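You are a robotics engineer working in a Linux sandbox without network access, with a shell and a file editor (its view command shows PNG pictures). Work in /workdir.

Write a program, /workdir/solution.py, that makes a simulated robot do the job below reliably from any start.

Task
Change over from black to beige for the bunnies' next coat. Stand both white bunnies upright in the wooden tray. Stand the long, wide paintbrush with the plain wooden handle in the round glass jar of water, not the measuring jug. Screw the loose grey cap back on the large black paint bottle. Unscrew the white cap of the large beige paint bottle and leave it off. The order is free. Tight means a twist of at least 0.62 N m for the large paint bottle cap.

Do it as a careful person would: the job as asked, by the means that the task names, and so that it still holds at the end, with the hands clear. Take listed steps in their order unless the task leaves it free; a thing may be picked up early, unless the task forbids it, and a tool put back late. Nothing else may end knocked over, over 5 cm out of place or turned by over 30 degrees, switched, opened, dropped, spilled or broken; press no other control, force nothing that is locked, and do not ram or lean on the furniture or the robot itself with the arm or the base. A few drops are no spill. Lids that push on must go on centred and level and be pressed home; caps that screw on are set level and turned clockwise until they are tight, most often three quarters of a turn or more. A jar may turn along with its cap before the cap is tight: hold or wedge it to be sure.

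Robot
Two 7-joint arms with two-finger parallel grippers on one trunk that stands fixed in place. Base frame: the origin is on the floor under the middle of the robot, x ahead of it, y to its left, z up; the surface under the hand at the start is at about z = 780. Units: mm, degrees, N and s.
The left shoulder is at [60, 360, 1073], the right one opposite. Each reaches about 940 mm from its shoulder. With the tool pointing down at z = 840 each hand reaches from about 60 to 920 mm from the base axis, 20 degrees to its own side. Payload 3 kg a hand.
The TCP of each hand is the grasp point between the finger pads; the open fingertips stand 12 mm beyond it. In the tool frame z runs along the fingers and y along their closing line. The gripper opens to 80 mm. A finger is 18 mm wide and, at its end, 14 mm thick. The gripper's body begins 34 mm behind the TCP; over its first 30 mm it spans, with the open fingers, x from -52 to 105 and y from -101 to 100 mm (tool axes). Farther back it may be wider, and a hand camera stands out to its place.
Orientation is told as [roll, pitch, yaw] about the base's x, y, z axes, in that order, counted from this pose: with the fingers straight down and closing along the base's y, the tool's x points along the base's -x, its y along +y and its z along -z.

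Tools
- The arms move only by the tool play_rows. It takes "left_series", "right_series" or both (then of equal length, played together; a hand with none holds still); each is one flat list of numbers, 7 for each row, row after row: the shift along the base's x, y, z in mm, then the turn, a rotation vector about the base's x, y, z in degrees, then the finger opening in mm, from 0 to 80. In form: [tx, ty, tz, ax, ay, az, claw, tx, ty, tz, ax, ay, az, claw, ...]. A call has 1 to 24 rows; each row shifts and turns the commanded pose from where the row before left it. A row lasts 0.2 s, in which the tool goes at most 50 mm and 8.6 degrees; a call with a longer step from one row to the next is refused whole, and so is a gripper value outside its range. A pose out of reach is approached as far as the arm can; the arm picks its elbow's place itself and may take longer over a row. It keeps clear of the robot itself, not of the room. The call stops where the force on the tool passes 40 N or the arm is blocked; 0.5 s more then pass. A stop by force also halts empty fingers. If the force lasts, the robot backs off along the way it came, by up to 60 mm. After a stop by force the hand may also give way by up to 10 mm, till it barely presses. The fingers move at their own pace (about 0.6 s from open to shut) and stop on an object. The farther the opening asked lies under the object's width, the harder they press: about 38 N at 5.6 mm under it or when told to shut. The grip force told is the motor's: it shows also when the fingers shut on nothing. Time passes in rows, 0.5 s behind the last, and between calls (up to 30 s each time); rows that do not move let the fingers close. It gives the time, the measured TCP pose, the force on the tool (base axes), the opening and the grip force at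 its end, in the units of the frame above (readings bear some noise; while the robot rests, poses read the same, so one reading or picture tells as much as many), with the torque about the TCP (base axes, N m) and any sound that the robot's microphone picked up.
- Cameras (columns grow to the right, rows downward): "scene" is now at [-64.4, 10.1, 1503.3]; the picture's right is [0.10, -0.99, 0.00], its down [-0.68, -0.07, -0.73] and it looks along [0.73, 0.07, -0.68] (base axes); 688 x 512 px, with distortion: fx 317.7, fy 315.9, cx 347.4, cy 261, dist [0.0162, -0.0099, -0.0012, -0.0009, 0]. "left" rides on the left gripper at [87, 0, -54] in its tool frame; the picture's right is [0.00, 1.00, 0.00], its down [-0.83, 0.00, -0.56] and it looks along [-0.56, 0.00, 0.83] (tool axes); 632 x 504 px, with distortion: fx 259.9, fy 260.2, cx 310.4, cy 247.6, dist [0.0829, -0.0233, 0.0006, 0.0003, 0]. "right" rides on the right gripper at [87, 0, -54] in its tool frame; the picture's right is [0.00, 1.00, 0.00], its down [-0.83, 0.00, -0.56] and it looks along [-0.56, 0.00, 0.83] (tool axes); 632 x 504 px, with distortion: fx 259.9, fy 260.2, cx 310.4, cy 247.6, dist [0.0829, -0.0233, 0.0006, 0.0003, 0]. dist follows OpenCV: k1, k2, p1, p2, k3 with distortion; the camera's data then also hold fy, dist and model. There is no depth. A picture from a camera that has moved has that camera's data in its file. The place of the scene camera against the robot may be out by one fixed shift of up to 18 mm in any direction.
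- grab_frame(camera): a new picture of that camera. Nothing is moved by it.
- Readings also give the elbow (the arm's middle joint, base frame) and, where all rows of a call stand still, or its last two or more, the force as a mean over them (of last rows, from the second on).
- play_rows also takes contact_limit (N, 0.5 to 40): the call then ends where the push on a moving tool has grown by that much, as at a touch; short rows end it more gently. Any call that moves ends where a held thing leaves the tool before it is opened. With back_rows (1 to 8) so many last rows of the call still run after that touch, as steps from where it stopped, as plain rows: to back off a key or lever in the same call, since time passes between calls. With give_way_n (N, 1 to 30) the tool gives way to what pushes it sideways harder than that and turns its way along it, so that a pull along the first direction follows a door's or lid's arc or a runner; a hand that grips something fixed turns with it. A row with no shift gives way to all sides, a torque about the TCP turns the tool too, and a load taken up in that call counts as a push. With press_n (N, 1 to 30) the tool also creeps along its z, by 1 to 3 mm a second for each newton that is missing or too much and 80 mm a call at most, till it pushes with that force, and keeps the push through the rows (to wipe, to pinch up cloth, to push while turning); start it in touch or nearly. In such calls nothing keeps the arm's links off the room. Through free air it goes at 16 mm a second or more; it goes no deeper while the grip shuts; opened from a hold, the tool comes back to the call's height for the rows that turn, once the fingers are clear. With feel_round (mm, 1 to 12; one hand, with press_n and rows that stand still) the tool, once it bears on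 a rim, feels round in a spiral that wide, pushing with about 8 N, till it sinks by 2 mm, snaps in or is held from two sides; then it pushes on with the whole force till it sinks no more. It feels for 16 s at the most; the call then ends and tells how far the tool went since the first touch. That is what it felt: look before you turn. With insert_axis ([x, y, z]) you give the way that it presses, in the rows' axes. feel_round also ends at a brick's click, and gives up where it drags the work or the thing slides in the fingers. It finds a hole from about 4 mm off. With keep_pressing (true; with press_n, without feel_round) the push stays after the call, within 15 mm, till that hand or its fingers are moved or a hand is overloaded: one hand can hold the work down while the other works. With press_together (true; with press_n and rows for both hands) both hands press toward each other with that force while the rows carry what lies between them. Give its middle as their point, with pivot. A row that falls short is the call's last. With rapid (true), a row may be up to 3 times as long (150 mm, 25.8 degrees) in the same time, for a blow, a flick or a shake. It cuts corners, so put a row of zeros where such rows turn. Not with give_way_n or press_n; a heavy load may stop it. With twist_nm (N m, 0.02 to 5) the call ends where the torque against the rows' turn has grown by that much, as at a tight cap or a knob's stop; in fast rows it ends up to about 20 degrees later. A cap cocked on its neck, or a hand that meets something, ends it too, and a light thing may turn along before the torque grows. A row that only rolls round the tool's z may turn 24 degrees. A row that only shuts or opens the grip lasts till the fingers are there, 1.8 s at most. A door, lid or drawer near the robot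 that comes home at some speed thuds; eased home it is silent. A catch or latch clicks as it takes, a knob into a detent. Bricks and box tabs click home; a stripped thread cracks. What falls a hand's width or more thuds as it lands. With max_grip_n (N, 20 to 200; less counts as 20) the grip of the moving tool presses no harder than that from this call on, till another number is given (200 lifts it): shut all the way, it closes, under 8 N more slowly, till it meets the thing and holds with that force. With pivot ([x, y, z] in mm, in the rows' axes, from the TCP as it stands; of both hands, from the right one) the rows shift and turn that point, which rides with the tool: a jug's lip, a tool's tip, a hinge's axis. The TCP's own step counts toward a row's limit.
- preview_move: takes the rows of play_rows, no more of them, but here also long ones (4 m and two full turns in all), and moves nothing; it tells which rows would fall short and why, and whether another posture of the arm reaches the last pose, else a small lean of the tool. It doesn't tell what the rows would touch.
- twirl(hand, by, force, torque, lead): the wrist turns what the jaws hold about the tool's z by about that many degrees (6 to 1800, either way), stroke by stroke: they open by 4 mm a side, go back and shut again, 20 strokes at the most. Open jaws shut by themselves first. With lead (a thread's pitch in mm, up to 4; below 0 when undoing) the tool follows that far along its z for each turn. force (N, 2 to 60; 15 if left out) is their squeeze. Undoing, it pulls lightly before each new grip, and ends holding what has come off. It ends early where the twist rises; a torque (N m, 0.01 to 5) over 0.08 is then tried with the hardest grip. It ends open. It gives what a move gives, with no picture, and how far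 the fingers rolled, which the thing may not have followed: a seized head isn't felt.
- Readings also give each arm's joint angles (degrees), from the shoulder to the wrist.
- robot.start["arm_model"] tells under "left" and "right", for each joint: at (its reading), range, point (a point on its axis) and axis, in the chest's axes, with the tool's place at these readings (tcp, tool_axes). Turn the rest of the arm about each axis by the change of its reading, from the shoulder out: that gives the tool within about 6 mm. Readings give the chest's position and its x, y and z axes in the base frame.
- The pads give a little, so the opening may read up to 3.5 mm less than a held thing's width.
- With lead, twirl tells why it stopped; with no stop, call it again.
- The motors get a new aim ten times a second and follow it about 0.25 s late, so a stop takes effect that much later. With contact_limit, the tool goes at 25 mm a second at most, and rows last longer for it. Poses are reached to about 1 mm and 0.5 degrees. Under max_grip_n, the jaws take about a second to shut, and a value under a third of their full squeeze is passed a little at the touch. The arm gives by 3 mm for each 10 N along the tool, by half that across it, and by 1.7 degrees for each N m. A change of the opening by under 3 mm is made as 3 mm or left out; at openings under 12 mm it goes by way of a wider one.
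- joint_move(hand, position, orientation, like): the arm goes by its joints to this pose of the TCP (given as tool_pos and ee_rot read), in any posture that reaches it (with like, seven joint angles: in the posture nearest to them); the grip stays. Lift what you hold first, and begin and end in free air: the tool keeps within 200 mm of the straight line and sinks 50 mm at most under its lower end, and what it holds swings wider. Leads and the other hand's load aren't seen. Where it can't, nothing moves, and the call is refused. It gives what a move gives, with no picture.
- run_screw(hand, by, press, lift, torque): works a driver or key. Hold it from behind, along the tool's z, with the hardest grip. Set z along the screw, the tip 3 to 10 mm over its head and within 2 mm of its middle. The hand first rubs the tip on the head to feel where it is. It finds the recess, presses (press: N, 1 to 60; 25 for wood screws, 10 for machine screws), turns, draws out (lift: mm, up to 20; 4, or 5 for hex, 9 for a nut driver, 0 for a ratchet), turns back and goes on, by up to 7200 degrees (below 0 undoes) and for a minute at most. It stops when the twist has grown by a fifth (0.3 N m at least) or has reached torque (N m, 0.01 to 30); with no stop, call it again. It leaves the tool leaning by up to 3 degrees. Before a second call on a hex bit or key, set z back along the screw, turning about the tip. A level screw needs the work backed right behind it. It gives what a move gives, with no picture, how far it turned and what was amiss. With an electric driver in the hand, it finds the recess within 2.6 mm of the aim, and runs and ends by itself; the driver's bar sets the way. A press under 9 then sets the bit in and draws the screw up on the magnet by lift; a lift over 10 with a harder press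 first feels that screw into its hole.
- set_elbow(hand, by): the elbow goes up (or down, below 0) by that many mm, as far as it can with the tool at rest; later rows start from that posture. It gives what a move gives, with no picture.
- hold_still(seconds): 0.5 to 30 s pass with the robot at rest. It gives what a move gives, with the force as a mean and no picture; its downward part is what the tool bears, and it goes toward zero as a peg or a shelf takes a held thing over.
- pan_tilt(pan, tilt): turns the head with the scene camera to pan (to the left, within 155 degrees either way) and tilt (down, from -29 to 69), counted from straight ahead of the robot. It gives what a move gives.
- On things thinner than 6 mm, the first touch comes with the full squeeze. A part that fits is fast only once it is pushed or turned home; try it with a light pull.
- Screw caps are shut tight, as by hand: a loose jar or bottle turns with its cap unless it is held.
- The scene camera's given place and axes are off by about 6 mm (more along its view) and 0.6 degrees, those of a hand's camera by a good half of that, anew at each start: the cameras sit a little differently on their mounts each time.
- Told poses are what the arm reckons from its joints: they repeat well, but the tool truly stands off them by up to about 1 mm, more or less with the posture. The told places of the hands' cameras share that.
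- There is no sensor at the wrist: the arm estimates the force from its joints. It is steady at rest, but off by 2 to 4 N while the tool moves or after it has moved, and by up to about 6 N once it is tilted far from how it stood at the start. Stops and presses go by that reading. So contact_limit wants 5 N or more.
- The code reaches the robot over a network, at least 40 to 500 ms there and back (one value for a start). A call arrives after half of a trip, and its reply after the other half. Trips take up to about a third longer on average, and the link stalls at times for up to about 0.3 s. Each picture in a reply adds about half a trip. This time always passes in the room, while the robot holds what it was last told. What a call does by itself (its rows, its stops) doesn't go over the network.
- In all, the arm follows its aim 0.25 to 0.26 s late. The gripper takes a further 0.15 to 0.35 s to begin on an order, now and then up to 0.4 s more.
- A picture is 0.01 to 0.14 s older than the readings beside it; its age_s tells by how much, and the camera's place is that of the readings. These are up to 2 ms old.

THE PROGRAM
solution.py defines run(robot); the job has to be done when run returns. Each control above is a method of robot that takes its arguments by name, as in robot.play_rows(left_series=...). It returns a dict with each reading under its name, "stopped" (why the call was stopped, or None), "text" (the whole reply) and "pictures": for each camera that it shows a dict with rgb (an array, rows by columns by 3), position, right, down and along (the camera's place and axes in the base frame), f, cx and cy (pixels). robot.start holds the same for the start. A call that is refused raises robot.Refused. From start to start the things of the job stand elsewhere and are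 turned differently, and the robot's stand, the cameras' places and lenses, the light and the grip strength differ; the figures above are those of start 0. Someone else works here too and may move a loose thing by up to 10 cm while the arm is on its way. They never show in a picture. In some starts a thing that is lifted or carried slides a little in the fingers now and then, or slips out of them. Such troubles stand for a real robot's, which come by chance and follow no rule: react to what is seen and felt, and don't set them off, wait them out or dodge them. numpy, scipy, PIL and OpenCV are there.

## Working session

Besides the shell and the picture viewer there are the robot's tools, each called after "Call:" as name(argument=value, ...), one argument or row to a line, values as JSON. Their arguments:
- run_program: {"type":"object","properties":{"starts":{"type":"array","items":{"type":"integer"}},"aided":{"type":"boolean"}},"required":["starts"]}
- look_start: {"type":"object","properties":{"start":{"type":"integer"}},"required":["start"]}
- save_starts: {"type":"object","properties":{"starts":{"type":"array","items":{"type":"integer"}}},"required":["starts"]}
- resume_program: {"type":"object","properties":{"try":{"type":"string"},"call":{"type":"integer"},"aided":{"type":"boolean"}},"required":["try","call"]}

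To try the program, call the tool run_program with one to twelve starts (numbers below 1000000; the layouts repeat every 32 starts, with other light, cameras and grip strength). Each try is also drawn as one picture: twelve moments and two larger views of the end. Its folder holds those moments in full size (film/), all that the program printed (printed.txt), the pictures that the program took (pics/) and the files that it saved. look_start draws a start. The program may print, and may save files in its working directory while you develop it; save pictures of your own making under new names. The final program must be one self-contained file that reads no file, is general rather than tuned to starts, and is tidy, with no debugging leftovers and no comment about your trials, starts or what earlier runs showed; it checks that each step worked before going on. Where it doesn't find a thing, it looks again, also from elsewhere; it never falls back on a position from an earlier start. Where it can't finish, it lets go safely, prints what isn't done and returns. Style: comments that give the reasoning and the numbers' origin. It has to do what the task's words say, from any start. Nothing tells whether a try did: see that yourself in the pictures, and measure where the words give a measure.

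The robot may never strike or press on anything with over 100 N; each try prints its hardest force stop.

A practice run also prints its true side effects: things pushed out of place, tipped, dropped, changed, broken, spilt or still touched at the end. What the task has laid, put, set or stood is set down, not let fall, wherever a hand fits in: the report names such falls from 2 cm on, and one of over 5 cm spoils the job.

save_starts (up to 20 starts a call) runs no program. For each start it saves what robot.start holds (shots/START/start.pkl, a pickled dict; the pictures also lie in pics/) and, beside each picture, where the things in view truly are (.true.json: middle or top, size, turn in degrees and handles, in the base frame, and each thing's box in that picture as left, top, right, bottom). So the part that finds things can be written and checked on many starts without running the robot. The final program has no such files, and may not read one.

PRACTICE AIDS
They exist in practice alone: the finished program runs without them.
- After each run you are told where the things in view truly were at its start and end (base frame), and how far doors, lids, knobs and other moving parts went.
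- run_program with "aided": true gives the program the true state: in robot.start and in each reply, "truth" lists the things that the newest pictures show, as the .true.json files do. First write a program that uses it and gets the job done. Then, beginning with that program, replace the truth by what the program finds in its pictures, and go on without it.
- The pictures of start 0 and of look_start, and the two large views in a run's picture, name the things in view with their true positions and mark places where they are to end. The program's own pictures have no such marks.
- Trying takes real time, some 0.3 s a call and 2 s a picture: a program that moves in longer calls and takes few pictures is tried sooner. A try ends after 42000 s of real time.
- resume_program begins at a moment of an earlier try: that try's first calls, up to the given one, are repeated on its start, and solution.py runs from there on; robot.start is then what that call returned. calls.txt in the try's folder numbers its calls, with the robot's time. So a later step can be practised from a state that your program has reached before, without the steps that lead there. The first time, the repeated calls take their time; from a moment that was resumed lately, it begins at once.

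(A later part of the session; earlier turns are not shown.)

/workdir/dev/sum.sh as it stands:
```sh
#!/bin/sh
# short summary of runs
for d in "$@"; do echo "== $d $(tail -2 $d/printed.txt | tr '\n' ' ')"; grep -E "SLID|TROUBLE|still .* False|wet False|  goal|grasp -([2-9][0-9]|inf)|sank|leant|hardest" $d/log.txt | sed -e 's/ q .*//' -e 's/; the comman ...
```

Call:
run_program(
  starts=[300,301,302,303,304,305,306,307,308,172],
  aided=true,
)

```text
start 300: the program ran to its end; ended at 1123 s after 438 calls; force stops 0; side effects: none; picture: runs/041_start300/film.png
truly, at the start (base frame, mm): bunny figurine middle [584.0, -27.0, 810.0], turned 32.0 degrees; wooden tray top [327.0, 323.0, 785.0], turned 114.0 degrees; bunny figurine middle [538.0, 136.0, 810.0], turned -173.0 degrees; wide flat paintbrush middle [535.0, -356.0, 785.0], turned 82.0 degrees; rinse jar middle [362.0, -442.0, 828.0], turned -92.0 degrees; large paint bottle middle [577.0, -148.0, 851.0], turned -113.0 degrees; large paint bottle middle [334.0, -19.0, 851.0], turned 103.0 degrees; large paint bottle cap middle [334.0, -19.0, 919.0], turned 103.0 degrees; paint cup middle [625.0, -370.0, 798.0], turned -90.0 degrees; paint cup middle [645.0, -295.0, 798.0], turned -90.0 degrees; large paint bottle cap middle [420.0, -250.0, 792.0], turned -90.0 degrees; lower palette sheet middle [627.0, 40.0, 780.0], its own corners [[505.0, 176.0, 782.0], [518.0, -89.0, 781.0], [742.0, -91.0, 780.0], [735.0, 189.0, 786.0]], 100% lying open; upper palette sheet middle [631.0, 33.0, 781.0], its own corners [[504.0, 170.0, 782.0], [535.0, -114.0, 786.0], [749.0, -104.0, 785.0], [734.0, 188.0, 787.0]], 100% lying open; paint cup middle [663.0, -218.0, 798.0], turned -90.0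 degrees; small paint bottle cap middle [810.0, -415.0, 865.0], turned -76.0 degrees; wooden stir stick middle [725.0, -450.0, 781.0], turned -86.0 degrees
truly, at the end (base frame, mm): bunny figurine middle [313.0, 386.0, 815.0], turned -138.0 degrees; wooden tray top [327.0, 323.0, 785.0], turned 114.0 degrees; bunny figurine middle [353.0, 268.0, 815.0], turned -156.0 degrees; wide flat paintbrush middle [324.0, -440.0, 892.0], turned -1.0 degrees; rinse jar middle [362.0, -442.0, 828.0], turned -92.0 degrees; large paint bottle middle [578.0, -149.0, 851.0], turned -114.0 degrees; large paint bottle middle [335.0, -19.0, 851.0], turned 102.0 degrees; banding wheel plate middle [600.0, 395.0, 820.0], turned to 0.0 degrees (shut 0.0, open 360.0); wooden tray middle [327.0, 323.0, 791.0], turned 114.0 degrees; banding wheel middle [600.0, 395.0, 797.0], turned -90.0 degrees; craft dryer middle [630.0, 594.0, 809.0], turned -135.0 degrees; paint cup middle [625.0, -370.0, 798.0], turned -90.0 degrees; craft dryer switch middle [671.0, 611.0, 829.0], slid to 0.0 (shut 0.0, open 12.0); cleaning rag middle [583.0, -687.0, 781.0], its own corners [[491.0, -608.0, 781.0], [503.0, -775.0, 781.0], [670.0, -764.0, 783.0], [658.0, -598.0, 781.0]], 100% lying open; fine paintbrush middle [753.0, -629.0, 862.0], turned 153.0 degrees; paint cup middle [645.0, -295.0, 798.0], turned -90.0 degrees
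truly, parts that move: banding wheel plate turns from 0 (shut) to 360 (open) degrees: 0 at the start, 0 to 0 on the way, 0 at the end; craft dryer switch slides from 0 (shut) to 12 (open) mm: 0 at the start, 0 to 0 on the way, 0 at the end
While standing the bunnies in the tray: the load slipped out of the left hand.
All done.
time 1123 cpu 431 pictures 85

start 301: the program ran to its end; ended at 1735 s after 646 calls; force stops 5, the hardest at 89 N; side effects: none; picture: runs/041_start301/film.png
truly, at the start (base frame, mm): bunny figurine middle [701.0, 229.0, 810.0], turned 145.0 degrees; wooden tray top [383.0, 430.0, 785.0], turned -104.0 degrees; bunny figurine middle [599.0, 133.0, 810.0], turned -153.0 degrees; wide flat paintbrush middle [585.0, -256.0, 785.0], turned 82.0 degrees; rinse jar middle [351.0, -361.0, 828.0], turned 75.0 degrees; large paint bottle middle [627.0, -48.0, 851.0], turned -112.0 degrees; large paint bottle middle [516.0, 126.0, 851.0], turned 108.0 degrees; large paint bottle cap middle [516.0, 126.0, 919.0], turned 108.0 degrees; paint cup middle [675.0, -270.0, 798.0], turned -90.0 degrees; lower palette sheet middle [677.0, 140.0, 780.0], its own corners [[555.0, 276.0, 783.0], [568.0, 11.0, 781.0], [792.0, 9.0, 780.0], [785.0, 290.0, 786.0]], 100% lying open; small paint bottle cap middle [860.0, -315.0, 865.0], turned -76.0 degrees; upper palette sheet middle [681.0, 133.0, 781.0], its own corners [[554.0, 270.0, 783.0], [585.0, -13.0, 787.0], [799.0, -4.0, 785.0], [784.0, 288.0, 787.0]], 100% lying open; paint cup middle [695.0, -195.0, 798.0], turned -90.0 degrees; small paint bottle cap middle [868.0, -383.0, 865.0], turned -91.0 degrees; banding wheel plate middle [650.0, 495.0, 820.0], turned to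 0.0 degrees (shut 0.0, open 360.0); fine paintbrush middle [803.0, -529.0, 862.0], turned 153.0 degrees
truly, at the end (base frame, mm): bunny figurine middle [366.0, 369.0, 815.0], turned -71.0 degrees; wooden tray top [383.0, 430.0, 785.0], turned -104.0 degrees; bunny figurine middle [398.0, 489.0, 815.0], turned -158.0 degrees; wide flat paintbrush middle [313.0, -360.0, 892.0], turned -1.0 degrees; rinse jar middle [351.0, -361.0, 828.0], turned 75.0 degrees; large paint bottle middle [626.0, -46.0, 851.0], turned -114.0 degrees; large paint bottle middle [515.0, 122.0, 851.0], turned 114.0 degrees; wooden tray middle [383.0, 430.0, 791.0], turned -104.0 degrees; banding wheel plate middle [650.0, 495.0, 820.0], turned to 0.0 degrees (shut 0.0, open 360.0); banding wheel middle [650.0, 495.0, 797.0], turned -90.0 degrees; cleaning rag middle [633.0, -587.0, 781.0], its own corners [[541.0, -508.0, 781.0], [553.0, -675.0, 781.0], [720.0, -664.0, 783.0], [708.0, -497.0, 781.0]], 100% lying open; craft dryer middle [680.0, 694.0, 809.0], turned -135.0 degrees; fine paintbrush middle [803.0, -529.0, 862.0], turned 153.0 degrees; paint cup middle [675.0, -270.0, 798.0], turned -90.0 degrees
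truly, parts that move: banding wheel plate turns from 0 (shut) to 360 (open) degrees: 0 at the start, 0 to 0 on the way, 0 at the end; craft dryer switch slides from 0 (shut) to 12 (open) mm: 0 at the start, 0 to 0 on the way, 0 at the end
While standing the bunnies in the tray: the load slipped out of the left hand.
While standing the bunnies in the tray: the left hand did not get to its goal: stopped in row 16 (left hand): the arm was blocked (forearm on something outside); the commanded pose is now the measured one.
While screwing the grey cap onto the black bottle: the load slipped out of the right hand.
While screwing the grey cap onto the black bottle: the load did not touch down where it should.
All done.
time 1735 cpu 815 pictures 142

start 302: the program ran to its end; ended at 1092 s after 431 calls; force stops 0; side effects: none; picture: runs/041_start302/film.png
truly, at the start (base frame, mm): bunny figurine middle [759.0, -44.0, 810.0], turned -170.0 degrees; wooden tray top [417.0, 373.0, 785.0], turned -90.0 degrees; bunny figurine middle [616.0, 109.0, 810.0], turned 73.0 degrees; wide flat paintbrush middle [635.0, -306.0, 785.0], turned 82.0 degrees; rinse jar middle [369.0, -545.0, 828.0], turned 83.0 degrees; large paint bottle middle [677.0, -98.0, 851.0], turned -113.0 degrees; large paint bottle middle [378.0, 106.0, 851.0], turned -92.0 degrees; large paint bottle cap middle [520.0, -200.0, 792.0], turned -90.0 degrees; large paint bottle cap middle [378.0, 106.0, 919.0], turned -92.0 degrees; paint cup middle [725.0, -320.0, 798.0], turned -90.0 degrees; paint cup middle [745.0, -245.0, 798.0], turned -90.0 degrees; lower palette sheet middle [727.0, 90.0, 780.0], its own corners [[605.0, 226.0, 783.0], [618.0, -39.0, 781.0], [842.0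, -41.0, 780.0], [835.0, 239.0, 786.0]], 100% lying open; upper palette sheet middle [731.0, 83.0, 781.0], its own corners [[604.0, 220.0, 783.0], [635.0, -64.0, 785.0], [849.0, -55.0, 784.0], [834.0, 237.0, 787.0]], 100% lying open; paint cup middle [763.0, -168.0, 798.0], turned -90.0 degrees
truly, at the end (base frame, mm): bunny figurine middle [419.0, 317.0, 815.0], turned 34.0 degrees; wooden tray top [417.0, 373.0, 785.0], turned -90.0 degrees; bunny figurine middle [416.0, 434.0, 815.0], turned 173.0 degrees; wide flat paintbrush middle [331.0, -549.0, 892.0], turned 7.0 degrees; rinse jar middle [369.0, -545.0, 828.0], turned 83.0 degrees; large paint bottle middle [678.0, -98.0, 851.0], turned -113.0 degrees; large paint bottle middle [377.0, 105.0, 851.0], turned -83.0 degrees; wooden tray middle [417.0, 373.0, 791.0], turned -90.0 degrees; banding wheel plate middle [700.0, 445.0, 820.0], turned to 0.0 degrees (shut 0.0, open 360.0); banding wheel middle [700.0, 445.0, 797.0], turned -90.0 degrees; cleaning rag middle [683.0, -637.0, 781.0], its own corners [[591.0, -558.0, 781.0], [603.0, -725.0, 781.0], [770.0, -714.0, 783.0], [758.0, -548.0, 781.0]], 100% lying open; craft dryer middle [730.0, 644.0, 809.0], turned -135.0 degrees
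truly, parts that move: banding wheel plate turns from 0 (shut) to 360 (open) degrees: 0 at the start, 0 to 0 on the way, 0 at the end; craft dryer switch slides from 0 (shut) to 12 (open) mm: 0 at the start, 0 to 0 on the way, 0 at the end
While standing the brush in the jar: the load slipped out of the right hand.
All done.
time 1092 cpu 275 pictures 84

start 303: the program ran to its end; ended at 810 s after 332 calls; force stops 0; side effects: none; picture: runs/041_start303/film.png
truly, at the start (base frame, mm): bunny figurine middle [640.0, 105.0, 810.0], turned 6.0 degrees; wooden tray top [505.0, 416.0, 785.0], turned -92.0 degrees; bunny figurine middle [657.0, 196.0, 810.0], turned -3.0 degrees; wide flat paintbrush middle [635.0, -306.0, 785.0], turned 82.0 degrees; rinse jar middle [492.0, -502.0, 828.0], turned 121.0 degrees; large paint bottle middle [677.0, -98.0, 851.0], turned -112.0 degrees; large paint bottle middle [546.0, -105.0, 851.0], turned -85.0 degrees; large paint bottle cap middle [546.0, -105.0, 919.0], turned -85.0 degrees; large paint bottle cap middle [520.0, -200.0, 792.0], turned -90.0 degrees; paint cup middle [725.0, -320.0, 798.0], turned -90.0 degrees; paint cup middle [745.0, -245.0, 798.0], turned -90.0 degrees; paint cup middle [763.0, -168.0, 798.0], turned -90.0 degrees; lower palette sheet middle [727.0, 90.0, 780.0], its own corners [[605.0, 226.0, 782.0], [618.0, -39.0, 781.0], [842.0, -41.0, 780.0], [835.0, 240.0, 787.0]], 100% lying open; upper palette sheet middle [731.0, 83.0, 781.0], its own corners [[604.0, 220.0, 783.0], [635.0, -63.0, 787.0], [849.0, -54.0, 785.0], [834.0, 238.0, 787.0]], 100% lying open; small paint bottle cap middle [910.0, -365.0, 865.0], turned -76.0 degrees; wooden stir stick middle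 [825.0, -400.0, 781.0], turned -86.0 degrees
truly, at the end (base frame, mm): bunny figurine middle [502.0, 354.0, 815.0], turned -177.0 degrees; wooden tray top [505.0, 416.0, 785.0], turned -92.0 degrees; bunny figurine middle [508.0, 477.0, 815.0], turned -156.0 degrees; wide flat paintbrush middle [454.0, -500.0, 892.0], turned 0.0 degrees; rinse jar middle [492.0, -502.0, 828.0], turned 121.0 degrees; large paint bottle middle [678.0, -97.0, 851.0], turned -113.0 degrees; large paint bottle middle [546.0, -104.0, 851.0], turned -82.0 degrees; wooden tray middle [505.0, 416.0, 791.0], turned -92.0 degrees; banding wheel plate middle [700.0, 445.0, 820.0], turned to 0.0 degrees (shut 0.0, open 360.0); banding wheel middle [700.0, 445.0, 797.0], turned -90.0 degrees; cleaning rag middle [683.0, -637.0, 781.0], its own corners [[591.0, -558.0, 781.0], [603.0, -725.0, 781.0], [770.0, -714.0, 783.0], [758.0, -547.0, 781.0]], 100% lying open; craft dryer middle [730.0, 644.0, 809.0], turned -135.0 degrees
truly, parts that move: banding wheel plate turns from 0 (shut) to 360 (open) degrees: 0 at the start, 0 to 0 on the way, 0 at the end; craft dryer switch slides from 0 (shut) to 12 (open) mm: 0 at the start, 0 to 0 on the way, 0 at the end
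All done.
time 810 cpu 57 pictures 63

start 304: the program ran to its end; ended at 1258 s after 475 calls; force stops 0; side effects: none; picture: runs/041_start304/film.png
truly, at the start (base frame, mm): bunny figurine middle [582.0, 264.0, 810.0], turned 61.0 degrees; wooden tray top [391.0, 665.0, 785.0], turned 101.0 degrees; bunny figurine middle [668.0, 131.0, 810.0], turned 29.0 degrees; wide flat paintbrush middle [585.0, -156.0, 785.0], turned 82.0 degrees; rinse jar middle [366.0, -306.0, 828.0], turned 14.0 degrees; large paint bottle middle [627.0, 52.0, 851.0], turned -113.0 degrees; large paint bottle middle [430.0, 286.0, 851.0], turned 131.0 degrees; large paint bottle cap middle [430.0, 286.0, 919.0], turned 131.0 degrees; large paint bottle cap middle [470.0, -50.0, 792.0], turned -90.0 degrees; paint cup middle [675.0, -170.0, 798.0], turned -90.0 degrees; paint cup middle [695.0, -95.0, 798.0], turned -90.0 degrees; paint cup middle [713.0, -18.0, 798.0], turned -90.0 degrees; small paint bottle cap middle [860.0, -215.0, 865.0], turned -76.0 degrees; wooden stir stick middle [775.0, -250.0, 781.0], turned -86.0 degrees; small paint bottle cap middle [868.0, -283.0, 865.0], turned -91.0 degrees; small paint bottle middle [860.0, -215.0, 823.0], turned -76.0 degrees
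truly, at the end (base frame, mm): bunny figurine middle [382.0, 721.0, 815.0], turned -15.0 degrees; wooden tray top [391.0, 665.0, 785.0], turned 101.0 degrees; bunny figurine middle [405.0, 608.0, 815.0], turned -38.0 degrees; wide flat paintbrush middle [328.0, -305.0, 892.0], turned 0.0 degrees; rinse jar middle [366.0, -306.0, 828.0], turned 14.0 degrees; large paint bottle middle [628.0, 54.0, 851.0], turned -123.0 degrees; large paint bottle middle [431.0, 286.0, 851.0], turned 130.0 degrees; large paint bottle cap middle [475.0, 425.0, 792.0], turned -176.0 degrees; wooden tray middle [391.0, 665.0, 791.0], turned 101.0 degrees; banding wheel plate middle [650.0, 595.0, 820.0], turned to 0.0 degrees (shut 0.0, open 360.0); cleaning rag middle [633.0, -487.0, 781.0], its own corners [[541.0, -408.0, 781.0], [553.0, -575.0, 781.0], [720.0, -564.0, 783.0], [708.0, -398.0, 781.0]], 100% lying open; banding wheel middle [650.0, 595.0, 797.0], turned -90.0 degrees; fine paintbrush middle [803.0, -429.0, 862.0], turned 153.0 degrees
truly, parts that move: banding wheel plate turns from 0 (shut) to 360 (open) degrees: 0 at the start, 0 to 0 on the way, 0 at the end; craft dryer switch slides from 0 (shut) to 12 (open) mm: 0 at the start, 0 to 0 on the way, 0 at the end; top drawer unit drawer slides from 0 (shut) to 415 (open) mm: 0 at the start, 0 to 0 on the way, 0 at the end
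While standing the bunnies in the tray: the load slipped out of the left hand.
All done.
time 1258 cpu 596 pictures 92

start 305: the program ran to its end; ended at 1884 s after 623 calls; force stops 0; side effects: none; picture: runs/041_start305/film.png
truly, at the start (base frame, mm): bunny figurine middle [774.0, -61.0, 810.0], turned -53.0 degrees; wooden tray top [436.0, 149.0, 785.0], turned 124.0 degrees; bunny figurine middle [715.0, 65.0, 810.0], turned 25.0 degrees; wide flat paintbrush middle [635.0, -356.0, 785.0], turned 82.0 degrees; rinse jar middle [394.0, -307.0, 828.0], turned 11.0 degrees; large paint bottle middle [677.0, -148.0, 851.0], turned -112.0 degrees; large paint bottle middle [490.0, -113.0, 851.0], turned -176.0 degrees; large paint bottle cap middle [490.0, -113.0, 919.0], turned -177.0 degrees; lower palette sheet middle [727.0, 40.0, 780.0], its own corners [[605.0, 176.0, 783.0], [618.0, -89.0, 781.0], [842.0, -91.0, 780.0], [835.0, 190.0, 786.0]], 100% lying open; upper palette sheet middle [731.0, 33.0, 781.0], its own corners [[604.0, 170.0, 783.0], [635.0, -113.0, 787.0], [849.0, -104.0, 786.0], [834.0, 188.0, 787.0]], 100% lying open; large paint bottle cap middle [520.0, -250.0, 792.0], turned -90.0 degrees; banding wheel plate middle [700.0, 395.0, 820.0], turned to 0.0 degrees (shut 0.0, open 360.0)
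truly, at the end (base frame, mm): bunny figurine middle [404.0, 200.0, 815.0], turned 85.0 degrees; wooden tray top [436.0, 149.0, 785.0], turned 124.0 degrees; bunny figurine middle [471.0, 101.0, 815.0], turned 25.0 degrees; wide flat paintbrush middle [356.0, -308.0, 892.0], turned -1.0 degrees; rinse jar middle [394.0, -307.0, 828.0], turned 11.0 degrees; large paint bottle middle [677.0, -144.0, 851.0], turned -133.0 degrees; large paint bottle middle [491.0, -114.0, 851.0], turned -177.0 degrees; banding wheel plate middle [700.0, 395.0, 820.0], turned to 0.0 degrees (shut 0.0, open 360.0); banding wheel middle [700.0, 395.0, 797.0], turned -90.0 degrees; craft dryer middle [730.0, 594.0, 809.0], turned -135.0 degrees; cleaning rag middle [683.0, -687.0, 781.0], its own corners [[591.0, -608.0, 781.0], [603.0, -775.0, 781.0], [770.0, -764.0, 783.0], [758.0, -597.0, 781.0]], 100% lying open; paint cup middle [725.0, -370.0, 798.0], turned -90.0 degrees; wooden tray middle [436.0, 149.0, 791.0], turned 124.0 degrees
truly, parts that move: banding wheel plate turns from 0 (shut) to 360 (open) degrees: 0 at the start, 0 to 0 on the way, 0 at the end; craft dryer switch slides from 0 (shut) to 12 (open) mm: 0 at the start, 0 to 0 on the way, 0 at the end
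While standing the bunnies in the tray: there was no room to grasp the second bunny.
While standing the bunnies in the tray: there was no room to grasp the second bunny.
While standing the bunnies in the tray: there was no room to grasp the second bunny.
While standing the bunnies in the tray: there was no room to grasp the second bunny.
All done.
time 1884 cpu 1095 pictures 146

start 306: the program ran to its end; ended at 1348 s after 447 calls; force stops 0; side effects: none; picture: runs/041_start306/film.png
truly, at the start (base frame, mm): bunny figurine middle [630.0, 7.0, 810.0], turned 134.0 degrees; wooden tray top [351.0, 337.0, 785.0], turned -13.0 degrees; bunny figurine middle [693.0, 149.0, 810.0], turned 1.0 degrees; wide flat paintbrush middle [535.0, -356.0, 785.0], turned 82.0 degrees; rinse jar middle [331.0, -589.0, 828.0], turned -90.0 degrees; large paint bottle middle [577.0, -148.0, 851.0], turned -112.0 degrees; large paint bottle middle [335.0, 11.0, 851.0], turned -142.0 degrees; paint cup middle [625.0, -370.0, 798.0], turned -90.0 degrees; large paint bottle cap middle [420.0, -250.0, 792.0], turned -90.0 degrees; paint cup middle [645.0, -295.0, 798.0], turned -90.0 degrees; large paint bottle cap middle [335.0, 11.0, 919.0], turned -142.0 degrees; paint cup middle [663.0, -218.0, 798.0], turned -90.0 degrees; small paint bottle cap middle [810.0, -415.0, 865.0], turned -76.0 degrees; lower palette sheet middle [627.0, 40.0, 780.0], its own corners [[505.0, 176.0, 783.0], [518.0, -89.0, 781.0], [742.0, -91.0, 780.0], [735.0, 190.0, 786.0]], 100% lying open; upper palette sheet middle [631.0, 33.0, 781.0], its own corners [[504.0, 170.0, 783.0], [535.0, -113.0, 786.0], [749.0, -104.0, 785.0], [734.0, 188.0, 786.0]], 100% lying open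; wooden stir stick middle [725.0, -450.0, 781.0], turned -86.0 degrees
truly, at the end (base frame, mm): bunny figurine middle [410.0, 323.0, 815.0], turned -126.0 degrees; wooden tray top [351.0, 337.0, 785.0], turned -13.0 degrees; bunny figurine middle [293.0, 351.0, 815.0], turned 145.0 degrees; wide flat paintbrush middle [293.0, -596.0, 892.0], turned 5.0 degrees; rinse jar middle [331.0, -589.0, 828.0], turned -90.0 degrees; large paint bottle middle [576.0, -148.0, 851.0], turned -112.0 degrees; large paint bottle middle [335.0, 11.0, 851.0], turned -142.0 degrees; wooden tray middle [351.0, 337.0, 791.0], turned -13.0 degrees; banding wheel plate middle [600.0, 395.0, 820.0], turned to 0.0 degrees (shut 0.0, open 360.0); banding wheel middle [600.0, 395.0, 797.0], turned -90.0 degrees; craft dryer middle [630.0, 594.0, 809.0], turned -135.0 degrees; paint cup middle [625.0, -370.0, 798.0], turned -90.0 degrees; craft dryer switch middle [670.0, 611.0, 829.0], slid to 0.0 (shut 0.0, open 12.0); cleaning rag middle [583.0, -687.0, 781.0], its own corners [[491.0, -608.0, 781.0], [503.0, -775.0, 781.0], [670.0, -764.0, 783.0], [658.0, -597.0, 781.0]], 100% lying open; fine paintbrush middle [753.0, -629.0, 862.0], turned 153.0 degrees; paint cup middle [645.0, -295.0, 798.0], turned -90.0 degrees
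truly, parts that move: banding wheel plate turns from 0 (shut) to 360 (open) degrees: 0 at the start, 0 to 0 on the way, 0 at the end; craft dryer switch slides from 0 (shut) to 12 (open) mm: 0 at the start, 0 to 0 on the way, 0 at the end; glue gun trigger turns from 0 (shut) to 22 (open) degrees: -0 at the start, -0 to -0 on the way, -0 at the end; glue gun switch slides from 0 (shut) to 10 (open) mm: 0 at the start, 0 to 0 on the way, 0 at the end
While standing the bunnies in the tray: there was no room to grasp the second bunny.
All done.
time 1347 cpu 494 pictures 93

start 307: the program ran to its end; ended at 835 s after 344 calls; force stops 0; side effects: none; picture: runs/041_start307/film.png
truly, at the start (base frame, mm): bunny figurine middle [694.0, 157.0, 810.0], turned 84.0 degrees; wooden tray top [401.0, 260.0, 785.0], turned -105.0 degrees; bunny figurine middle [754.0, 29.0, 810.0], turned 36.0 degrees; wide flat paintbrush middle [635.0, -306.0, 785.0], turned 82.0 degrees; rinse jar middle [390.0, -394.0, 828.0], turned -160.0 degrees; large paint bottle middle [677.0, -98.0, 851.0], turned -112.0 degrees; large paint bottle middle [373.0, -140.0, 851.0], turned 51.0 degrees; large paint bottle cap middle [373.0, -140.0, 919.0], turned 51.0 degrees; large paint bottle cap middle [520.0, -200.0, 792.0], turned -90.0 degrees; lower palette sheet middle [727.0, 90.0, 780.0], its own corners [[605.0, 226.0, 783.0], [618.0, -39.0, 781.0], [842.0, -41.0, 780.0], [835.0, 240.0, 786.0]], 100% lying open; upper palette sheet middle [731.0, 83.0, 781.0], its own corners [[604.0, 220.0, 783.0], [635.0, -63.0, 787.0], [849.0, -54.0, 785.0], [834.0, 238.0, 787.0]], 100% lying open; wooden tray middle [401.0, 260.0, 791.0], turned -105.0 degrees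; paint cup middle [725.0, -320.0, 798.0], turned -90.0 degrees
truly, at the end (base frame, mm): bunny figurine middle [387.0, 203.0, 815.0], turned 144.0 degrees; wooden tray top [401.0, 260.0, 785.0], turned -105.0 degrees; bunny figurine middle [417.0, 319.0, 815.0], turned 176.0 degrees; wide flat paintbrush middle [352.0, -392.0, 892.0], turned 1.0 degrees; rinse jar middle [390.0, -394.0, 828.0], turned -160.0 degrees; large paint bottle middle [679.0, -98.0, 851.0], turned -113.0 degrees; large paint bottle middle [374.0, -142.0, 851.0], turned 57.0 degrees; large paint bottle cap middle [501.0, -275.0, 792.0], turned -100.0 degrees; wooden tray middle [401.0, 260.0, 791.0], turned -105.0 degrees; banding wheel plate middle [700.0, 445.0, 820.0], turned to 0.0 degrees (shut 0.0, open 360.0); banding wheel middle [700.0, 445.0, 797.0], turned -90.0 degrees; cleaning rag middle [683.0, -637.0, 781.0], its own corners [[591.0, -558.0, 781.0], [603.0, -725.0, 781.0], [770.0, -714.0, 783.0], [758.0, -547.0, 781.0]], 100% lying open; craft dryer middle [730.0, 644.0, 809.0], turned -135.0 degrees
truly, parts that move: banding wheel plate turns from 0 (shut) to 360 (open) degrees: 0 at the start, 0 to 0 on the way, 0 at the end
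All done.
time 835 cpu 57 pictures 63

start 308: the program ran to its end; ended at 960 s after 401 calls; force stops 0; side effects: none; picture: runs/041_start308/film.png
truly, at the start (base frame, mm): bunny figurine middle [767.0, 132.0, 810.0], turned 39.0 degrees; wooden tray top [418.0, 332.0, 785.0], turned 105.0 degrees; bunny figurine middle [609.0, 139.0, 810.0], turned -125.0 degrees; wide flat paintbrush middle [635.0, -306.0, 785.0], turned 82.0 degrees; rinse jar middle [486.0, -480.0, 828.0], turned -101.0 degrees; large paint bottle middle [677.0, -98.0, 851.0], turned -112.0 degrees; large paint bottle middle [385.0, -171.0, 851.0], turned 1.0 degrees; large paint bottle cap middle [385.0, -171.0, 919.0], turned 1.0 degrees; large paint bottle cap middle [520.0, -200.0, 792.0], turned -90.0 degrees; lower palette sheet middle [727.0, 90.0, 780.0], its own corners [[605.0, 226.0, 783.0], [618.0, -39.0, 781.0], [842.0, -41.0, 780.0], [835.0, 239.0, 786.0]], 100% lying open; upper palette sheet middle [731.0, 83.0, 781.0], its own corners [[604.0, 220.0, 783.0], [635.0, -63.0, 787.0], [849.0, -54.0, 785.0], [834.0, 238.0, 787.0]], 100% lying open; paint cup middle [725.0, -320.0, 798.0], turned -90.0 degrees; paint cup middle [745.0, -245.0, 798.0], turned -90.0 degrees; banding wheel plate middle [700.0, 445.0, 820.0], turned to 0.0 degrees (shut 0.0, open 360.0); paint cup middle [763.0, -168.0, 798.0], turned -90.0 degrees
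truly, at the end (base frame, mm): bunny figurine middle [403.0, 390.0, 815.0], turned 144.0 degrees; wooden tray top [418.0, 332.0, 785.0], turned 105.0 degrees; bunny figurine middle [434.0, 274.0, 815.0], turned 174.0 degrees; wide flat paintbrush middle [448.0, -480.0, 892.0], turned 0.0 degrees; rinse jar middle [486.0, -480.0, 828.0], turned -101.0 degrees; large paint bottle middle [678.0, -96.0, 851.0], turned -114.0 degrees; large paint bottle middle [384.0, -173.0, 851.0], turned 5.0 degrees; wooden tray middle [418.0, 332.0, 791.0], turned 105.0 degrees; large paint bottle cap middle [501.0, -326.0, 792.0], turned 149.0 degrees; banding wheel plate middle [700.0, 445.0, 820.0], turned to 0.0 degrees (shut 0.0, open 360.0); banding wheel middle [700.0, 445.0, 797.0], turned -90.0 degrees; cleaning rag middle [683.0, -637.0, 781.0], its own corners [[591.0, -558.0, 781.0], [603.0, -725.0, 781.0], [770.0, -714.0, 783.0], [758.0, -547.0, 781.0]], 100% lying open; craft dryer middle [730.0, 644.0, 809.0], turned -135.0 degrees
truly, parts that move: banding wheel plate turns from 0 (shut) to 360 (open) degrees: 0 at the start, 0 to 0 on the way, 0 at the end
While screwing the grey cap onto the black bottle: the load slid half out of the right hand.
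While screwing the grey cap onto the black bottle: the load slipped out of the right hand.
All done.
time 960 cpu 259 pictures 81

start 172: the program ran to its end; ended at 762 s after 347 calls; force stops 0; side effects: none; picture: runs/041_start172/film.png
truly, at the start (base frame, mm): bunny figurine middle [584.0, -27.0, 810.0], turned 32.0 degrees; wooden tray top [327.0, 323.0, 785.0], turned 114.0 degrees; bunny figurine middle [538.0, 136.0, 810.0], turned -173.0 degrees; wide flat paintbrush middle [535.0, -356.0, 785.0], turned 82.0 degrees; rinse jar middle [362.0, -442.0, 828.0], turned -92.0 degrees; large paint bottle middle [577.0, -148.0, 851.0], turned -113.0 degrees; large paint bottle middle [334.0, -19.0, 851.0], turned 103.0 degrees; lower palette sheet middle [627.0, 40.0, 780.0], its own corners [[505.0, 176.0, 782.0], [518.0, -89.0, 781.0], [742.0, -91.0, 780.0], [735.0, 189.0, 786.0]], 100% lying open; upper palette sheet middle [631.0, 33.0, 781.0], its own corners [[504.0, 170.0, 782.0], [535.0, -114.0, 786.0], [749.0, -104.0, 785.0], [734.0, 188.0, 787.0]], 100% lying open; round wooden base middle [865.0, 220.0, 786.0], turned -40.0 degrees; small paint bottle cap middle [810.0, -415.0, 865.0], turned -76.0 degrees; paint cup middle [625.0, -370.0, 798.0], turned -90.0 degrees; round wooden base middle [835.0, 305.0, 786.0], turned -90.0 degrees; paint cup middle [645.0, -295.0, 798.0], turned -90.0 degrees; banding wheel plate middle [600.0, 395.0, 820.0], turned to 0.0 degrees (shut 0.0, open 360.0); glue gun switch middle [895.0, 421.0, 909.0], slid to 0.0 (shut 0.0, open 10.0)
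truly, at the end (base frame, mm): bunny figurine middle [302.0, 377.0, 815.0], turned -8.0 degrees; wooden tray top [327.0, 323.0, 785.0], turned 114.0 degrees; bunny figurine middle [352.0, 268.0, 815.0], turned 175.0 degrees; wide flat paintbrush middle [324.0, -440.0, 892.0], turned -2.0 degrees; rinse jar middle [362.0, -442.0, 828.0], turned -92.0 degrees; large paint bottle middle [577.0, -147.0, 851.0], turned -113.0 degrees; large paint bottle middle [335.0, -19.0, 851.0], turned 102.0 degrees; banding wheel plate middle [600.0, 395.0, 820.0], turned to 0.0 degrees (shut 0.0, open 360.0); wooden tray middle [327.0, 323.0, 791.0], turned 114.0 degrees; banding wheel middle [600.0, 395.0, 797.0], turned -90.0 degrees; craft dryer middle [630.0, 594.0, 809.0], turned -135.0 degrees; paint cup middle [625.0, -370.0, 798.0], turned -90.0 degrees; craft dryer switch middle [671.0, 611.0, 829.0], slid to 0.0 (shut 0.0, open 12.0); cleaning rag middle [583.0, -687.0, 781.0], its own corners [[491.0, -608.0, 781.0], [503.0, -775.0, 781.0], [670.0, -764.0, 783.0], [658.0, -598.0, 781.0]], 100% lying open; fine paintbrush middle [753.0, -629.0, 862.0], turned 153.0 degrees; paint cup middle [645.0, -295.0, 798.0], turned -90.0 degrees
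truly, parts that move: banding wheel plate turns from 0 (shut) to 360 (open) degrees: 0 at the start, 0 to 0 on the way, 0 at the end; glue gun switch slides from 0 (shut) to 10 (open) mm: 0 at the start, 0 to 0 on the way, 0 at the end; craft dryer switch slides from 0 (shut) to 12 (open) mm: 0 at the start, 0 to 0 on the way, 0 at the end
All done.
time 762 cpu 64 pictures 63
```

```bash
cd /workdir && ls && wc -l src/*.py && sh dev/sum.sh runs/041* 2>&1 | head -80
```

```text
__pycache__
dev
mk.sh
mont.py
pics
runs
shots
solution.py
src
start0
summ.py
v
  100 src/p0.py
  162 src/p1.py
  445 src/p2.py
  222 src/p3.py
  274 src/p4.py
  579 src/p5.py
 1782 total
== runs/041_start172 All done. time 762 cpu 64 pictures 63 
 177.9 grasp -21 ('left', '-12 0 29', 'cost 7')
0.26 0.5 0.77 0.79 0.71 0.83 0.9 
== runs/041_start300 All done. time 1123 cpu 431 pictures 85 
 161.4 grasp -22 ('left', '-12 0 29', 'cost 5')
 192.4 TROUBLE the load slipped out of the left hand
 334.8 grasp -inf None
 334.8 grasp -21 ('right', '2 1 15', 'cost 0')
 402.2   SLID BUNNY 2 -1 -1 -4 opening 48.7 of 49.1
 427.2 grasp -24 ('left', '-12 0 29', 'cost 9')
 614.8    stop right 577.7 -148.6 926.4 -0.0 0.2 0.0 67.8 | stopped in row 5 (right hand): it sank and bears again, or is held from two sides
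0.5 0.67 0.66 0.85 0.96 0.92 0.97 1.11 
== runs/041_start301 All done. time 1735 cpu 815 pictures 142 
 128.5 TROUBLE the load slipped out of the left hand
 402.1 grasp -inf None
 402.1 grasp -25 ('left', '2 1 15', 'cost 0')
 432.5   goal 648 299 823 9 -23 0 22 is 648 298 825 8 -23 0 20 joints 42 33 -29 130 27 1 13
 432.5 TROUBLE the left hand did not get to its goal: stopped in row 16 (left hand): the arm was blocked (forearm on something outside)
 433.9   SLID BUNNY 3 -2 -2 -6 opening 49.0 of 49.3
 579.7 grasp -inf None
 579.7 grasp -28 ('left', '2 1 15', 'cost 0')
 637.6   SLID BUNNY 4 -0 -1 -2 opening 49.1 of 49.1
 750.9   SLID BUNNY -1 -1 -1 6 opening 25.7 of 25.7
 773.1    stop left 363.8 382.1 816.9 5.3 20.4 -0.0 -58.3 | stops so far: 6, the hardest at 89 N stopped in row 18 (left hand): the force on the tool changed by as much as was asked
 864.7 TROUBLE the load slipped out of the right hand
 866.1    stop right 469.8 -150.8 912.4 0.1 -0.1 0.0 -0.4 | stops so far: 6, the hardest at 89 N stopped in row 4 (right hand): the held thing left the tool
1024.9   SLID GREY_CAP 0 -1 12 2 opening 50.0 of 51.1
1035.8    stop right 625.8 -46.2 951.9 0.0 -0.2 0.0 67.6 | stops so far: 6, the hardest at 89 N stopped in row 7 (right hand): the force on the tool changed by as much as was asked
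1035.8 TROUBLE the load did not touch down where it should
1052.2    stop right 471.6 -142.1 809.1 -0.2 0.0 0.0 -0.1 | stops so far: 6, the hardest at 89 N stopped in row 14 (right hand): the force on the tool changed by as much as was asked
1226.8    stop right 625.6 -46.1 939.1 0.2 0.2 -0.0 67.4 | stops so far: 6, the hardest at 89 N stopped in row 16 (right hand): the force on the tool changed by as much as was asked
1231.0    stop right 625.8 -44.5 927.1 0.2 0.9 -0.0 67.5 | stops so far: 6, the hardest at 89 N stopped in row 5 (right hand): it sank and bears again, or is held from two sides
1297.6    stop right 624.7 -45.9 922.7 -0.3 0.0 0.0 42.0 | stops so far: 6, the hardest at 89 N stopped in row 21 (right hand): the torque grew by the amount asked
1477.4    stop right 475.1 0.6 795.0 -0.3 -0.3 0.0 31.4 | stops so far: 6, the hardest at 89 N stopped in row 23 (right hand): the force on the tool changed by as much as was asked
0.47 0.85 0.93 0.96 0.99 
== runs/041_start302 All done. time 1092 cpu 275 pictures 84 
 211.9   SLID BUNNY -4 2 0 3 opening 25.5 of 25.5
 292.9 still black bottle False
 381.5    stop right 678.3 -95.6 926.8 0.2 -0.1 0.0 75.1 | stopped in row 5 (right hand): it sank and bears again, or is held from two sides
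 728.2 TROUBLE the load slipped out of the right hand
 854.0 still brush False
 902.6   SLID BRUSH -1 -0 0 36 opening 7.6 of 7.6
 911.1   SLID BRUSH -0 -1 1 4 opening 7.6 of 7.6
0.35 0.42 0.53 0.54 0.67 0.76 0.87 
== runs/041_start303 All done. time 810 cpu 57 pictures 63 
0.49 0.75 0.77 0.83 0.94 0.98 0.96 1.06 
== runs/041_start304 All done. time 1258 cpu 596 pictures 92 
 182.3 TROUBLE the load slipped out of the left hand
 359.9 grasp -inf None
 359.9 grasp -83 ('left', '-10 8 39', 'cost 16')
 452.1 grasp -inf None
 520.4   SLID BUNNY -4 0 -1 2 opening 49.1 of 49.5
1087.8   SLID BRUSH -0 0 2 6 opening 7.9 of 8.0
1091.0   SLID BRUSH -0 -0 2 -1 opening 7.9 of 8.0
0.49 0.57 0.6 0.66 0.72 0.79 0.66 0.64 0.45 0.53 0.27 0.58 0.92 
== runs/041_start305 All done. time 1884 cpu 1095 pictures 146 
 193.1 grasp -inf None
 193.1 grasp -inf None
 217.2 TROUBLE there was no room to grasp the second bunny
 414.4 grasp -inf None
 414.4 grasp -inf None
 466.5 TROUBLE there was no room to grasp the second bunny
 663.0 grasp -inf None
 663.0 grasp -inf None
 713.7 TROUBLE there was no room to grasp the second bunny
 906.6 grasp -inf None
 906.6 grasp -inf None
 957.2 TROUBLE there was no room to grasp the second bunny
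1146.0 grasp -22 ('right', '-12 0 29', 'cost 2')
1330.8    stop right 676.6 -147.0 926.4 0.0 0.4 -0.0 75.0 | stopped in row 5 (right hand): it sank and bears again, or is held from two sides
0.24 0.53 0.74 0.77 0.71 0.66 0.73 0.69 0.57 0.42 0.62 0.57 0.45 0.3 0.27 0.46 0.09 0.61 0.84 
== runs/041_start306 All done. time 1347 cpu 494 pictures 93 
 211.8 grasp -inf None
 211.8 grasp -inf None
 237.4 TROUBLE there was no room to grasp the second bunny
 611.6    stop right 576.5 -148.8 926.0 -0.3 0.3 0.0 75.0 | stopped in row 5 (right hand): it sank and bears again, or is held from two sides
 996.1 still brush False
1075.5 still brush False
1133.5   SLID BRUSH -1 0 -0 36 opening 7.8 of 7.8
1144.1   SLID BRUSH -3 -0 1 5 opening 7.8 of 7.8
```

```bash
cd /workdir && cat src/p3.py
```

```text
# ----------------------------------------------------------------------- arms

def block(*spans):
    """Points that fill a box, at most 14 mm apart."""
    return grid(*(np.linspace(a, b, int(np.ceil(abs(b - a) / 14)) + 1) for a, b in spans))


def hand_points(opening, shut=OPEN):
    """Points that fill a hand, and the way of its fingers if they shut so far, in its tool frame.

    Sizes are from pictures of the other hand.
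    """
    parts = [block((-18, 18), (-104, 104), (-34, -62)),         # palm
             block((-25, 25), (-104, 104), (-76, -145))[::3],
             ring(31, -90),                                     # flange and wrist
             *(ring(45, z, 20) for z in range(-107, -260, -25)),
             block((-52, -30), (-15, 15), (-44, -80)),          # box on the back
             block((30, 97), (-12, 12), (-46, -80)),            # camera and its bracket
             block((108, 108), (-12, 12), (-63, -80))]
    for z, thickness in ((12, 14), (0, 15), (-12, 19), (-24, 24)):
        finger = block((-9, 9), (min(opening, shut) / 2, opening / 2 + thickness), (z, z))
        parts += [finger, finger * [1, -1, 1]]
    return np.vstack(parts)


class Chain:
    """An arm's kinematics, for many postures at once."""

    def __init__(self, model, chest):
        self.at, (self.low, self.high) = np.array(model["at"]), np.transpose(model["range"])
        self.low[2], self.high[2] = -60, 60     # keeps the elbow up and away from the other arm
        self.low[3] = 30                        # with its offset elbow the arm is longest at 27
        self.points, self.axes = np.add(model["point"], chest), unit(model["axis"])
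        self.tcp, self.tool_axes = np.add(model["tcp"], chest), np.transpose(model["tool_axes"])

    def forward(self, angles):
        """The TCP, the tool's axes, and each joint's place and axis."""
        turned, shift, points, axes = np.eye(3)[None], np.zeros((len(angles), 3)), [], []
        for point, axis, change in zip(self.points, self.axes, (angles - self.at).T):
            points.append(turned @ point + shift)
            turned = turned @ Rotation.from_rotvec(np.outer(change, axis), degrees=True).as_matrix()
            axes.append(turned @ axis)
            shift = points[-1] - turned @ point
        return turned @ self.tcp + shift, turned @ self.tool_axes, np.stack(points, 1), np.stack(axes, 1)

    def links(self, angles):
        """Points along the middle of the forearm and the wrist, for each posture."""
        tcp, _, joints, _ = self.forward(angles)
        return np.concatenate([np.linspace(joints[:, 3], joints[:, 5], 8, axis=1),
                               np.linspace(joints[:, 6], (joints[:, 6] + tcp) / 2, 2, axis=1)], 1)

    def solve(self, tools, angles):
        """Postures for the tool poses, and the degrees left to the nearest joint limit."""
        middle, half = (self.high + self.low) / 2, (self.high - self.low) / 2
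        for left in range(30, 0, -1):
            tcp, tool_axes, points, axes = self.forward(angles)
            twist = Rotation.from_matrix(tools[:, :3, :3] @ tool_axes.transpose(0, 2, 1))
            error = np.c_[(tools[:, :3, 3] - tcp) / 300, twist.as_rotvec()]     # 300 mm to a radian
            effects = np.concatenate([np.cross(axes, tcp[:, None] - points) / 300, axes], 2)
            jacobian = effects.transpose(0, 2, 1)
            # The spare joint is used to ease away from the limits, but not in the last steps.
            ease = -0.3 * ((angles - middle) / half)[..., None] ** 5 * (left > 6)
            step = (effects @ np.linalg.solve(jacobian @ effects + 1e-3 * np.eye(6),
                                              error[..., None] - jacobian @ ease) + ease)[..., 0]
            step /= np.maximum(1, np.abs(step).max(1, keepdims=True) / 0.4)
            angles = np.clip(angles + np.degrees(step), self.low, self.high)
        reached = np.linalg.norm(error, axis=1) < 0.01
        return angles, (half - np.abs(angles - middle)).min(1) * reached


class Load:
    """A thing in the fingers: its pose in the tool frame, and the tool pose it was taken at."""

    def __init__(self, shape, place, tool, width, opening):
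        self.shape, self.origin, self.width, self.opening = shape, tool, width, opening
        self.pose = np.linalg.inv(tool) @ place

    @property
    def hulls(self):
        """A cloud of points round each of its balls, in the tool frame."""
        ways = unit(grid(*[[-1, 0, 1]] * 3))
        return [apply(self.pose, ball[:3] + ball[3] * ways) for ball in self.shape.balls]


class Arm:
    """One arm. Every move is reckoned from the measured pose, so errors do not add up."""

    def __init__(self, robot, name):
        self.robot, self.name, self.readings = robot, name, robot.start
        self.side = 1 if name == "left" else -1
        self.chain = Chain(robot.start["arm_model"][name], robot.start["chest position"])
        self.shoulder = self.chain.points[0]
        self.parking = upright_tool([400, 500 * self.side], 1060, 0)
        self.mount, self.claw, self.load = MOUNT, OPEN, None
        self.failed = []        # tool poses that it did not get to
        self.lost = None        # a sighting under the place where it last lost a load

    def read(self, key):
        return np.array(self.readings[f"{self.name}_{key}"], float)

    @property
    def pose(self):
        axes = Rotation.from_euler("xyz", self.read("ee_rot"), degrees=True).as_matrix()
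        return pose(self.read("tool_pos"), axes @ DOWN)

    @property
    def points(self):
        """The hand and its load, in the tool frame."""
        return np.vstack([hand_points(self.read("opening")), *(self.load.hulls if self.load else [])])

    @property
    def balls(self):
        """The hand and the forearm as an obstacle to the other arm."""
        hand, links = apply(self.pose, self.points), self.chain.links(self.read("joint angles")[None])[0]
        return [(*point, 8) for point in hand] + [(*point, 60) for point in links[:-1]]

    def undersides(self, angles):
        """Points under the forearm for each posture. At the wrist it juts 130 mm inwards."""
        _, _, joints, axes = self.chain.forward(angles)
        wrist, inwards, back = joints[:, 5], -self.side * axes[:, 5], unit(joints[:, 3] - joints[:, 5])
        middles = np.stack([wrist + a * inwards + b * back
                            for a, b in ((0, 0), (45, 0), (85, 0), (70, 70), (30, 150), (0, 230))], 1)
        half_ball = np.vstack([ring(54, -15), ring(40, -40, 10), ring(15, -54, 4)])
        return (middles[:, :, None] + half_ball).reshape(len(angles), -1, 3)

    def coordinates(self, tool):
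        """Place, lean and yaw of a pose; the yaw is unwrapped to what the last joint allows."""
        lean = lean_of(-tool[:3, 2])
        yaw = azimuth(turn(*lean).T @ -tool[:3, 0])
        middle = azimuth(tool[:3, 3] - self.shoulder) - 45 * self.side      # of its travel
        return np.r_[tool[:3, 3], lean, middle + (yaw - middle + 180) % 360 - 180]

    def postures(self, tools):
        """Postures with the elbow up and their joint travel left, which is nought if out of reach."""
        seeds = []
        for tool in tools:
            way = azimuth(tool[:3, 3] - self.shoulder)
            seeds.append([-self.side * way, 20, 0, 110, 0, 80,
                          self.side * (self.coordinates(tool)[6] - way)])
        angles, margins = self.chain.solve(tools, np.array(seeds))
        # The last joint turns 164 degrees either way from -45; more would take a swung elbow.
        return angles, np.clip(164 - np.abs(np.array(seeds)[:, 6] + 45), 0, margins)

    def path(self, start, goal, step):
        """Poses from start to goal, at most step mm and 7 degrees apart (a row allows 8.6)."""
        a, b = self.coordinates(start), self.coordinates(goal)
        count = max(1, np.linalg.norm((b - a)[:3]) / step, np.linalg.norm((b - a)[3:]) / 7)
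        return np.array([pose(at[:3], turn(*at[3:6]) @ turn(z=at[6]) @ DOWN)
                         for at in np.linspace(a, b, int(np.ceil(count)) + 1)])

    def play(self, rows, **limits):
        """Play rows of shift and turn; returns why they were stopped, or None."""
        for first in range(0, len(rows), 24):
            series = [float(value) for row in rows[first:first + 24] for value in (*row, self.claw)]
            self.readings = self.robot.play_rows(**{f"{self.name}_series": series}, **limits)
            if self.readings["stopped"]:
                break
        opening = self.read("opening")
        if self.load and opening < 3:
            self.lost = Sighting(self.load.shape, [*(self.pose @ self.load.pose)[:2, 3], TABLE])
            self.load = None
            raise Trouble(f"the load slipped out of the {self.name} hand")
        if self.load and opening < self.load.width - 5:
            self.load.width = opening
            raise Trouble(f"the load slid half out of the {self.name} hand")
        return self.readings["stopped"]

    def feel(self, goal, step, **limits):
        """Move towards a pose; returns why the move was stopped, or None."""
        path = self.path(self.pose, goal, step)
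        rows = [[*(b - a)[:3, 3], *turn_between(a, b)] for a, b in zip(path, path[1:])]
        return self.play(rows + [[0] * 6] * 2, **limits)       # two still rows to settle

    def move(self, goal, step=40, **limits):
        """Move to a pose through what ought to be free air."""
        stopped = self.feel(goal, step, **limits)
        if not stopped and np.linalg.norm((self.pose - goal)[:3, 3]) > 1.5:
            stopped = self.feel(goal, step, **limits)       # rows carry over an earlier push
        off = np.linalg.norm((self.pose - goal)[:3, 3]), np.linalg.norm(turn_between(self.pose, goal))
        if stopped or off[0] > 6 or off[1] > 4:
            self.failed.append(goal)
            raise Trouble(f"the {self.name} hand did not get to its goal: {stopped or 'it fell short'}")

    def grip(self, opening):
        """Open or shut the fingers; returns the opening that they get to."""
        self.claw, self.load = opening, None
        self.play([[0] * 6] * 4)
        return float(self.read("opening"))

    def twist(self, degrees, count, sink=0, **limits):
        """Sink, turn about the vertical, and return how far it went and why it was stopped."""
        before, rows = self.pose, np.zeros((count, 6))
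        rows[0, 2], rows[:, 5] = -sink, degrees / count
        stopped = self.play(rows, **limits)
        return turn_between(before, self.pose)[2], stopped

    def swing(self, goal, like):
        """Go to a pose by the joints, in the posture nearest to the given one."""
        angles = Rotation.from_matrix(goal[:3, :3] @ DOWN).as_euler("xyz", degrees=True)
        self.readings = self.robot.joint_move(hand=self.name, position=goal[:3, 3].tolist(),
                                              orientation=angles.tolist(), like=like.tolist())

    def straighten(self):
        """Bring the spare joint back, for under rows it drifts from move to move.

        In stages of 22 degrees the tool strays by no more than 5 mm meanwhile.
        """
        tool, now = self.pose, self.read("joint angles")
        best, margin = self.postures(tool[None])
        off = np.abs(best - now).max()
        if off > 15 and margin[0]:
            with suppress(self.robot.Refused):      # the arm then goes on as it is
                for like in np.linspace(now, best[0], int(np.ceil(off / 22)) + 1)[1:]:
                    self.swing(tool, like)

    def snap(self, screens=()):
        """A View that leaves out the load and the screens, which are clouds of points."""
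        picture = self.robot.grab_frame(camera=self.name)["pictures"][self.name]
        load = [apply(self.pose, hull) for hull in self.load.hulls] if self.load else []
        return View(picture, self.pose, float(self.read("opening")), self.mount, [*load, *screens])
```

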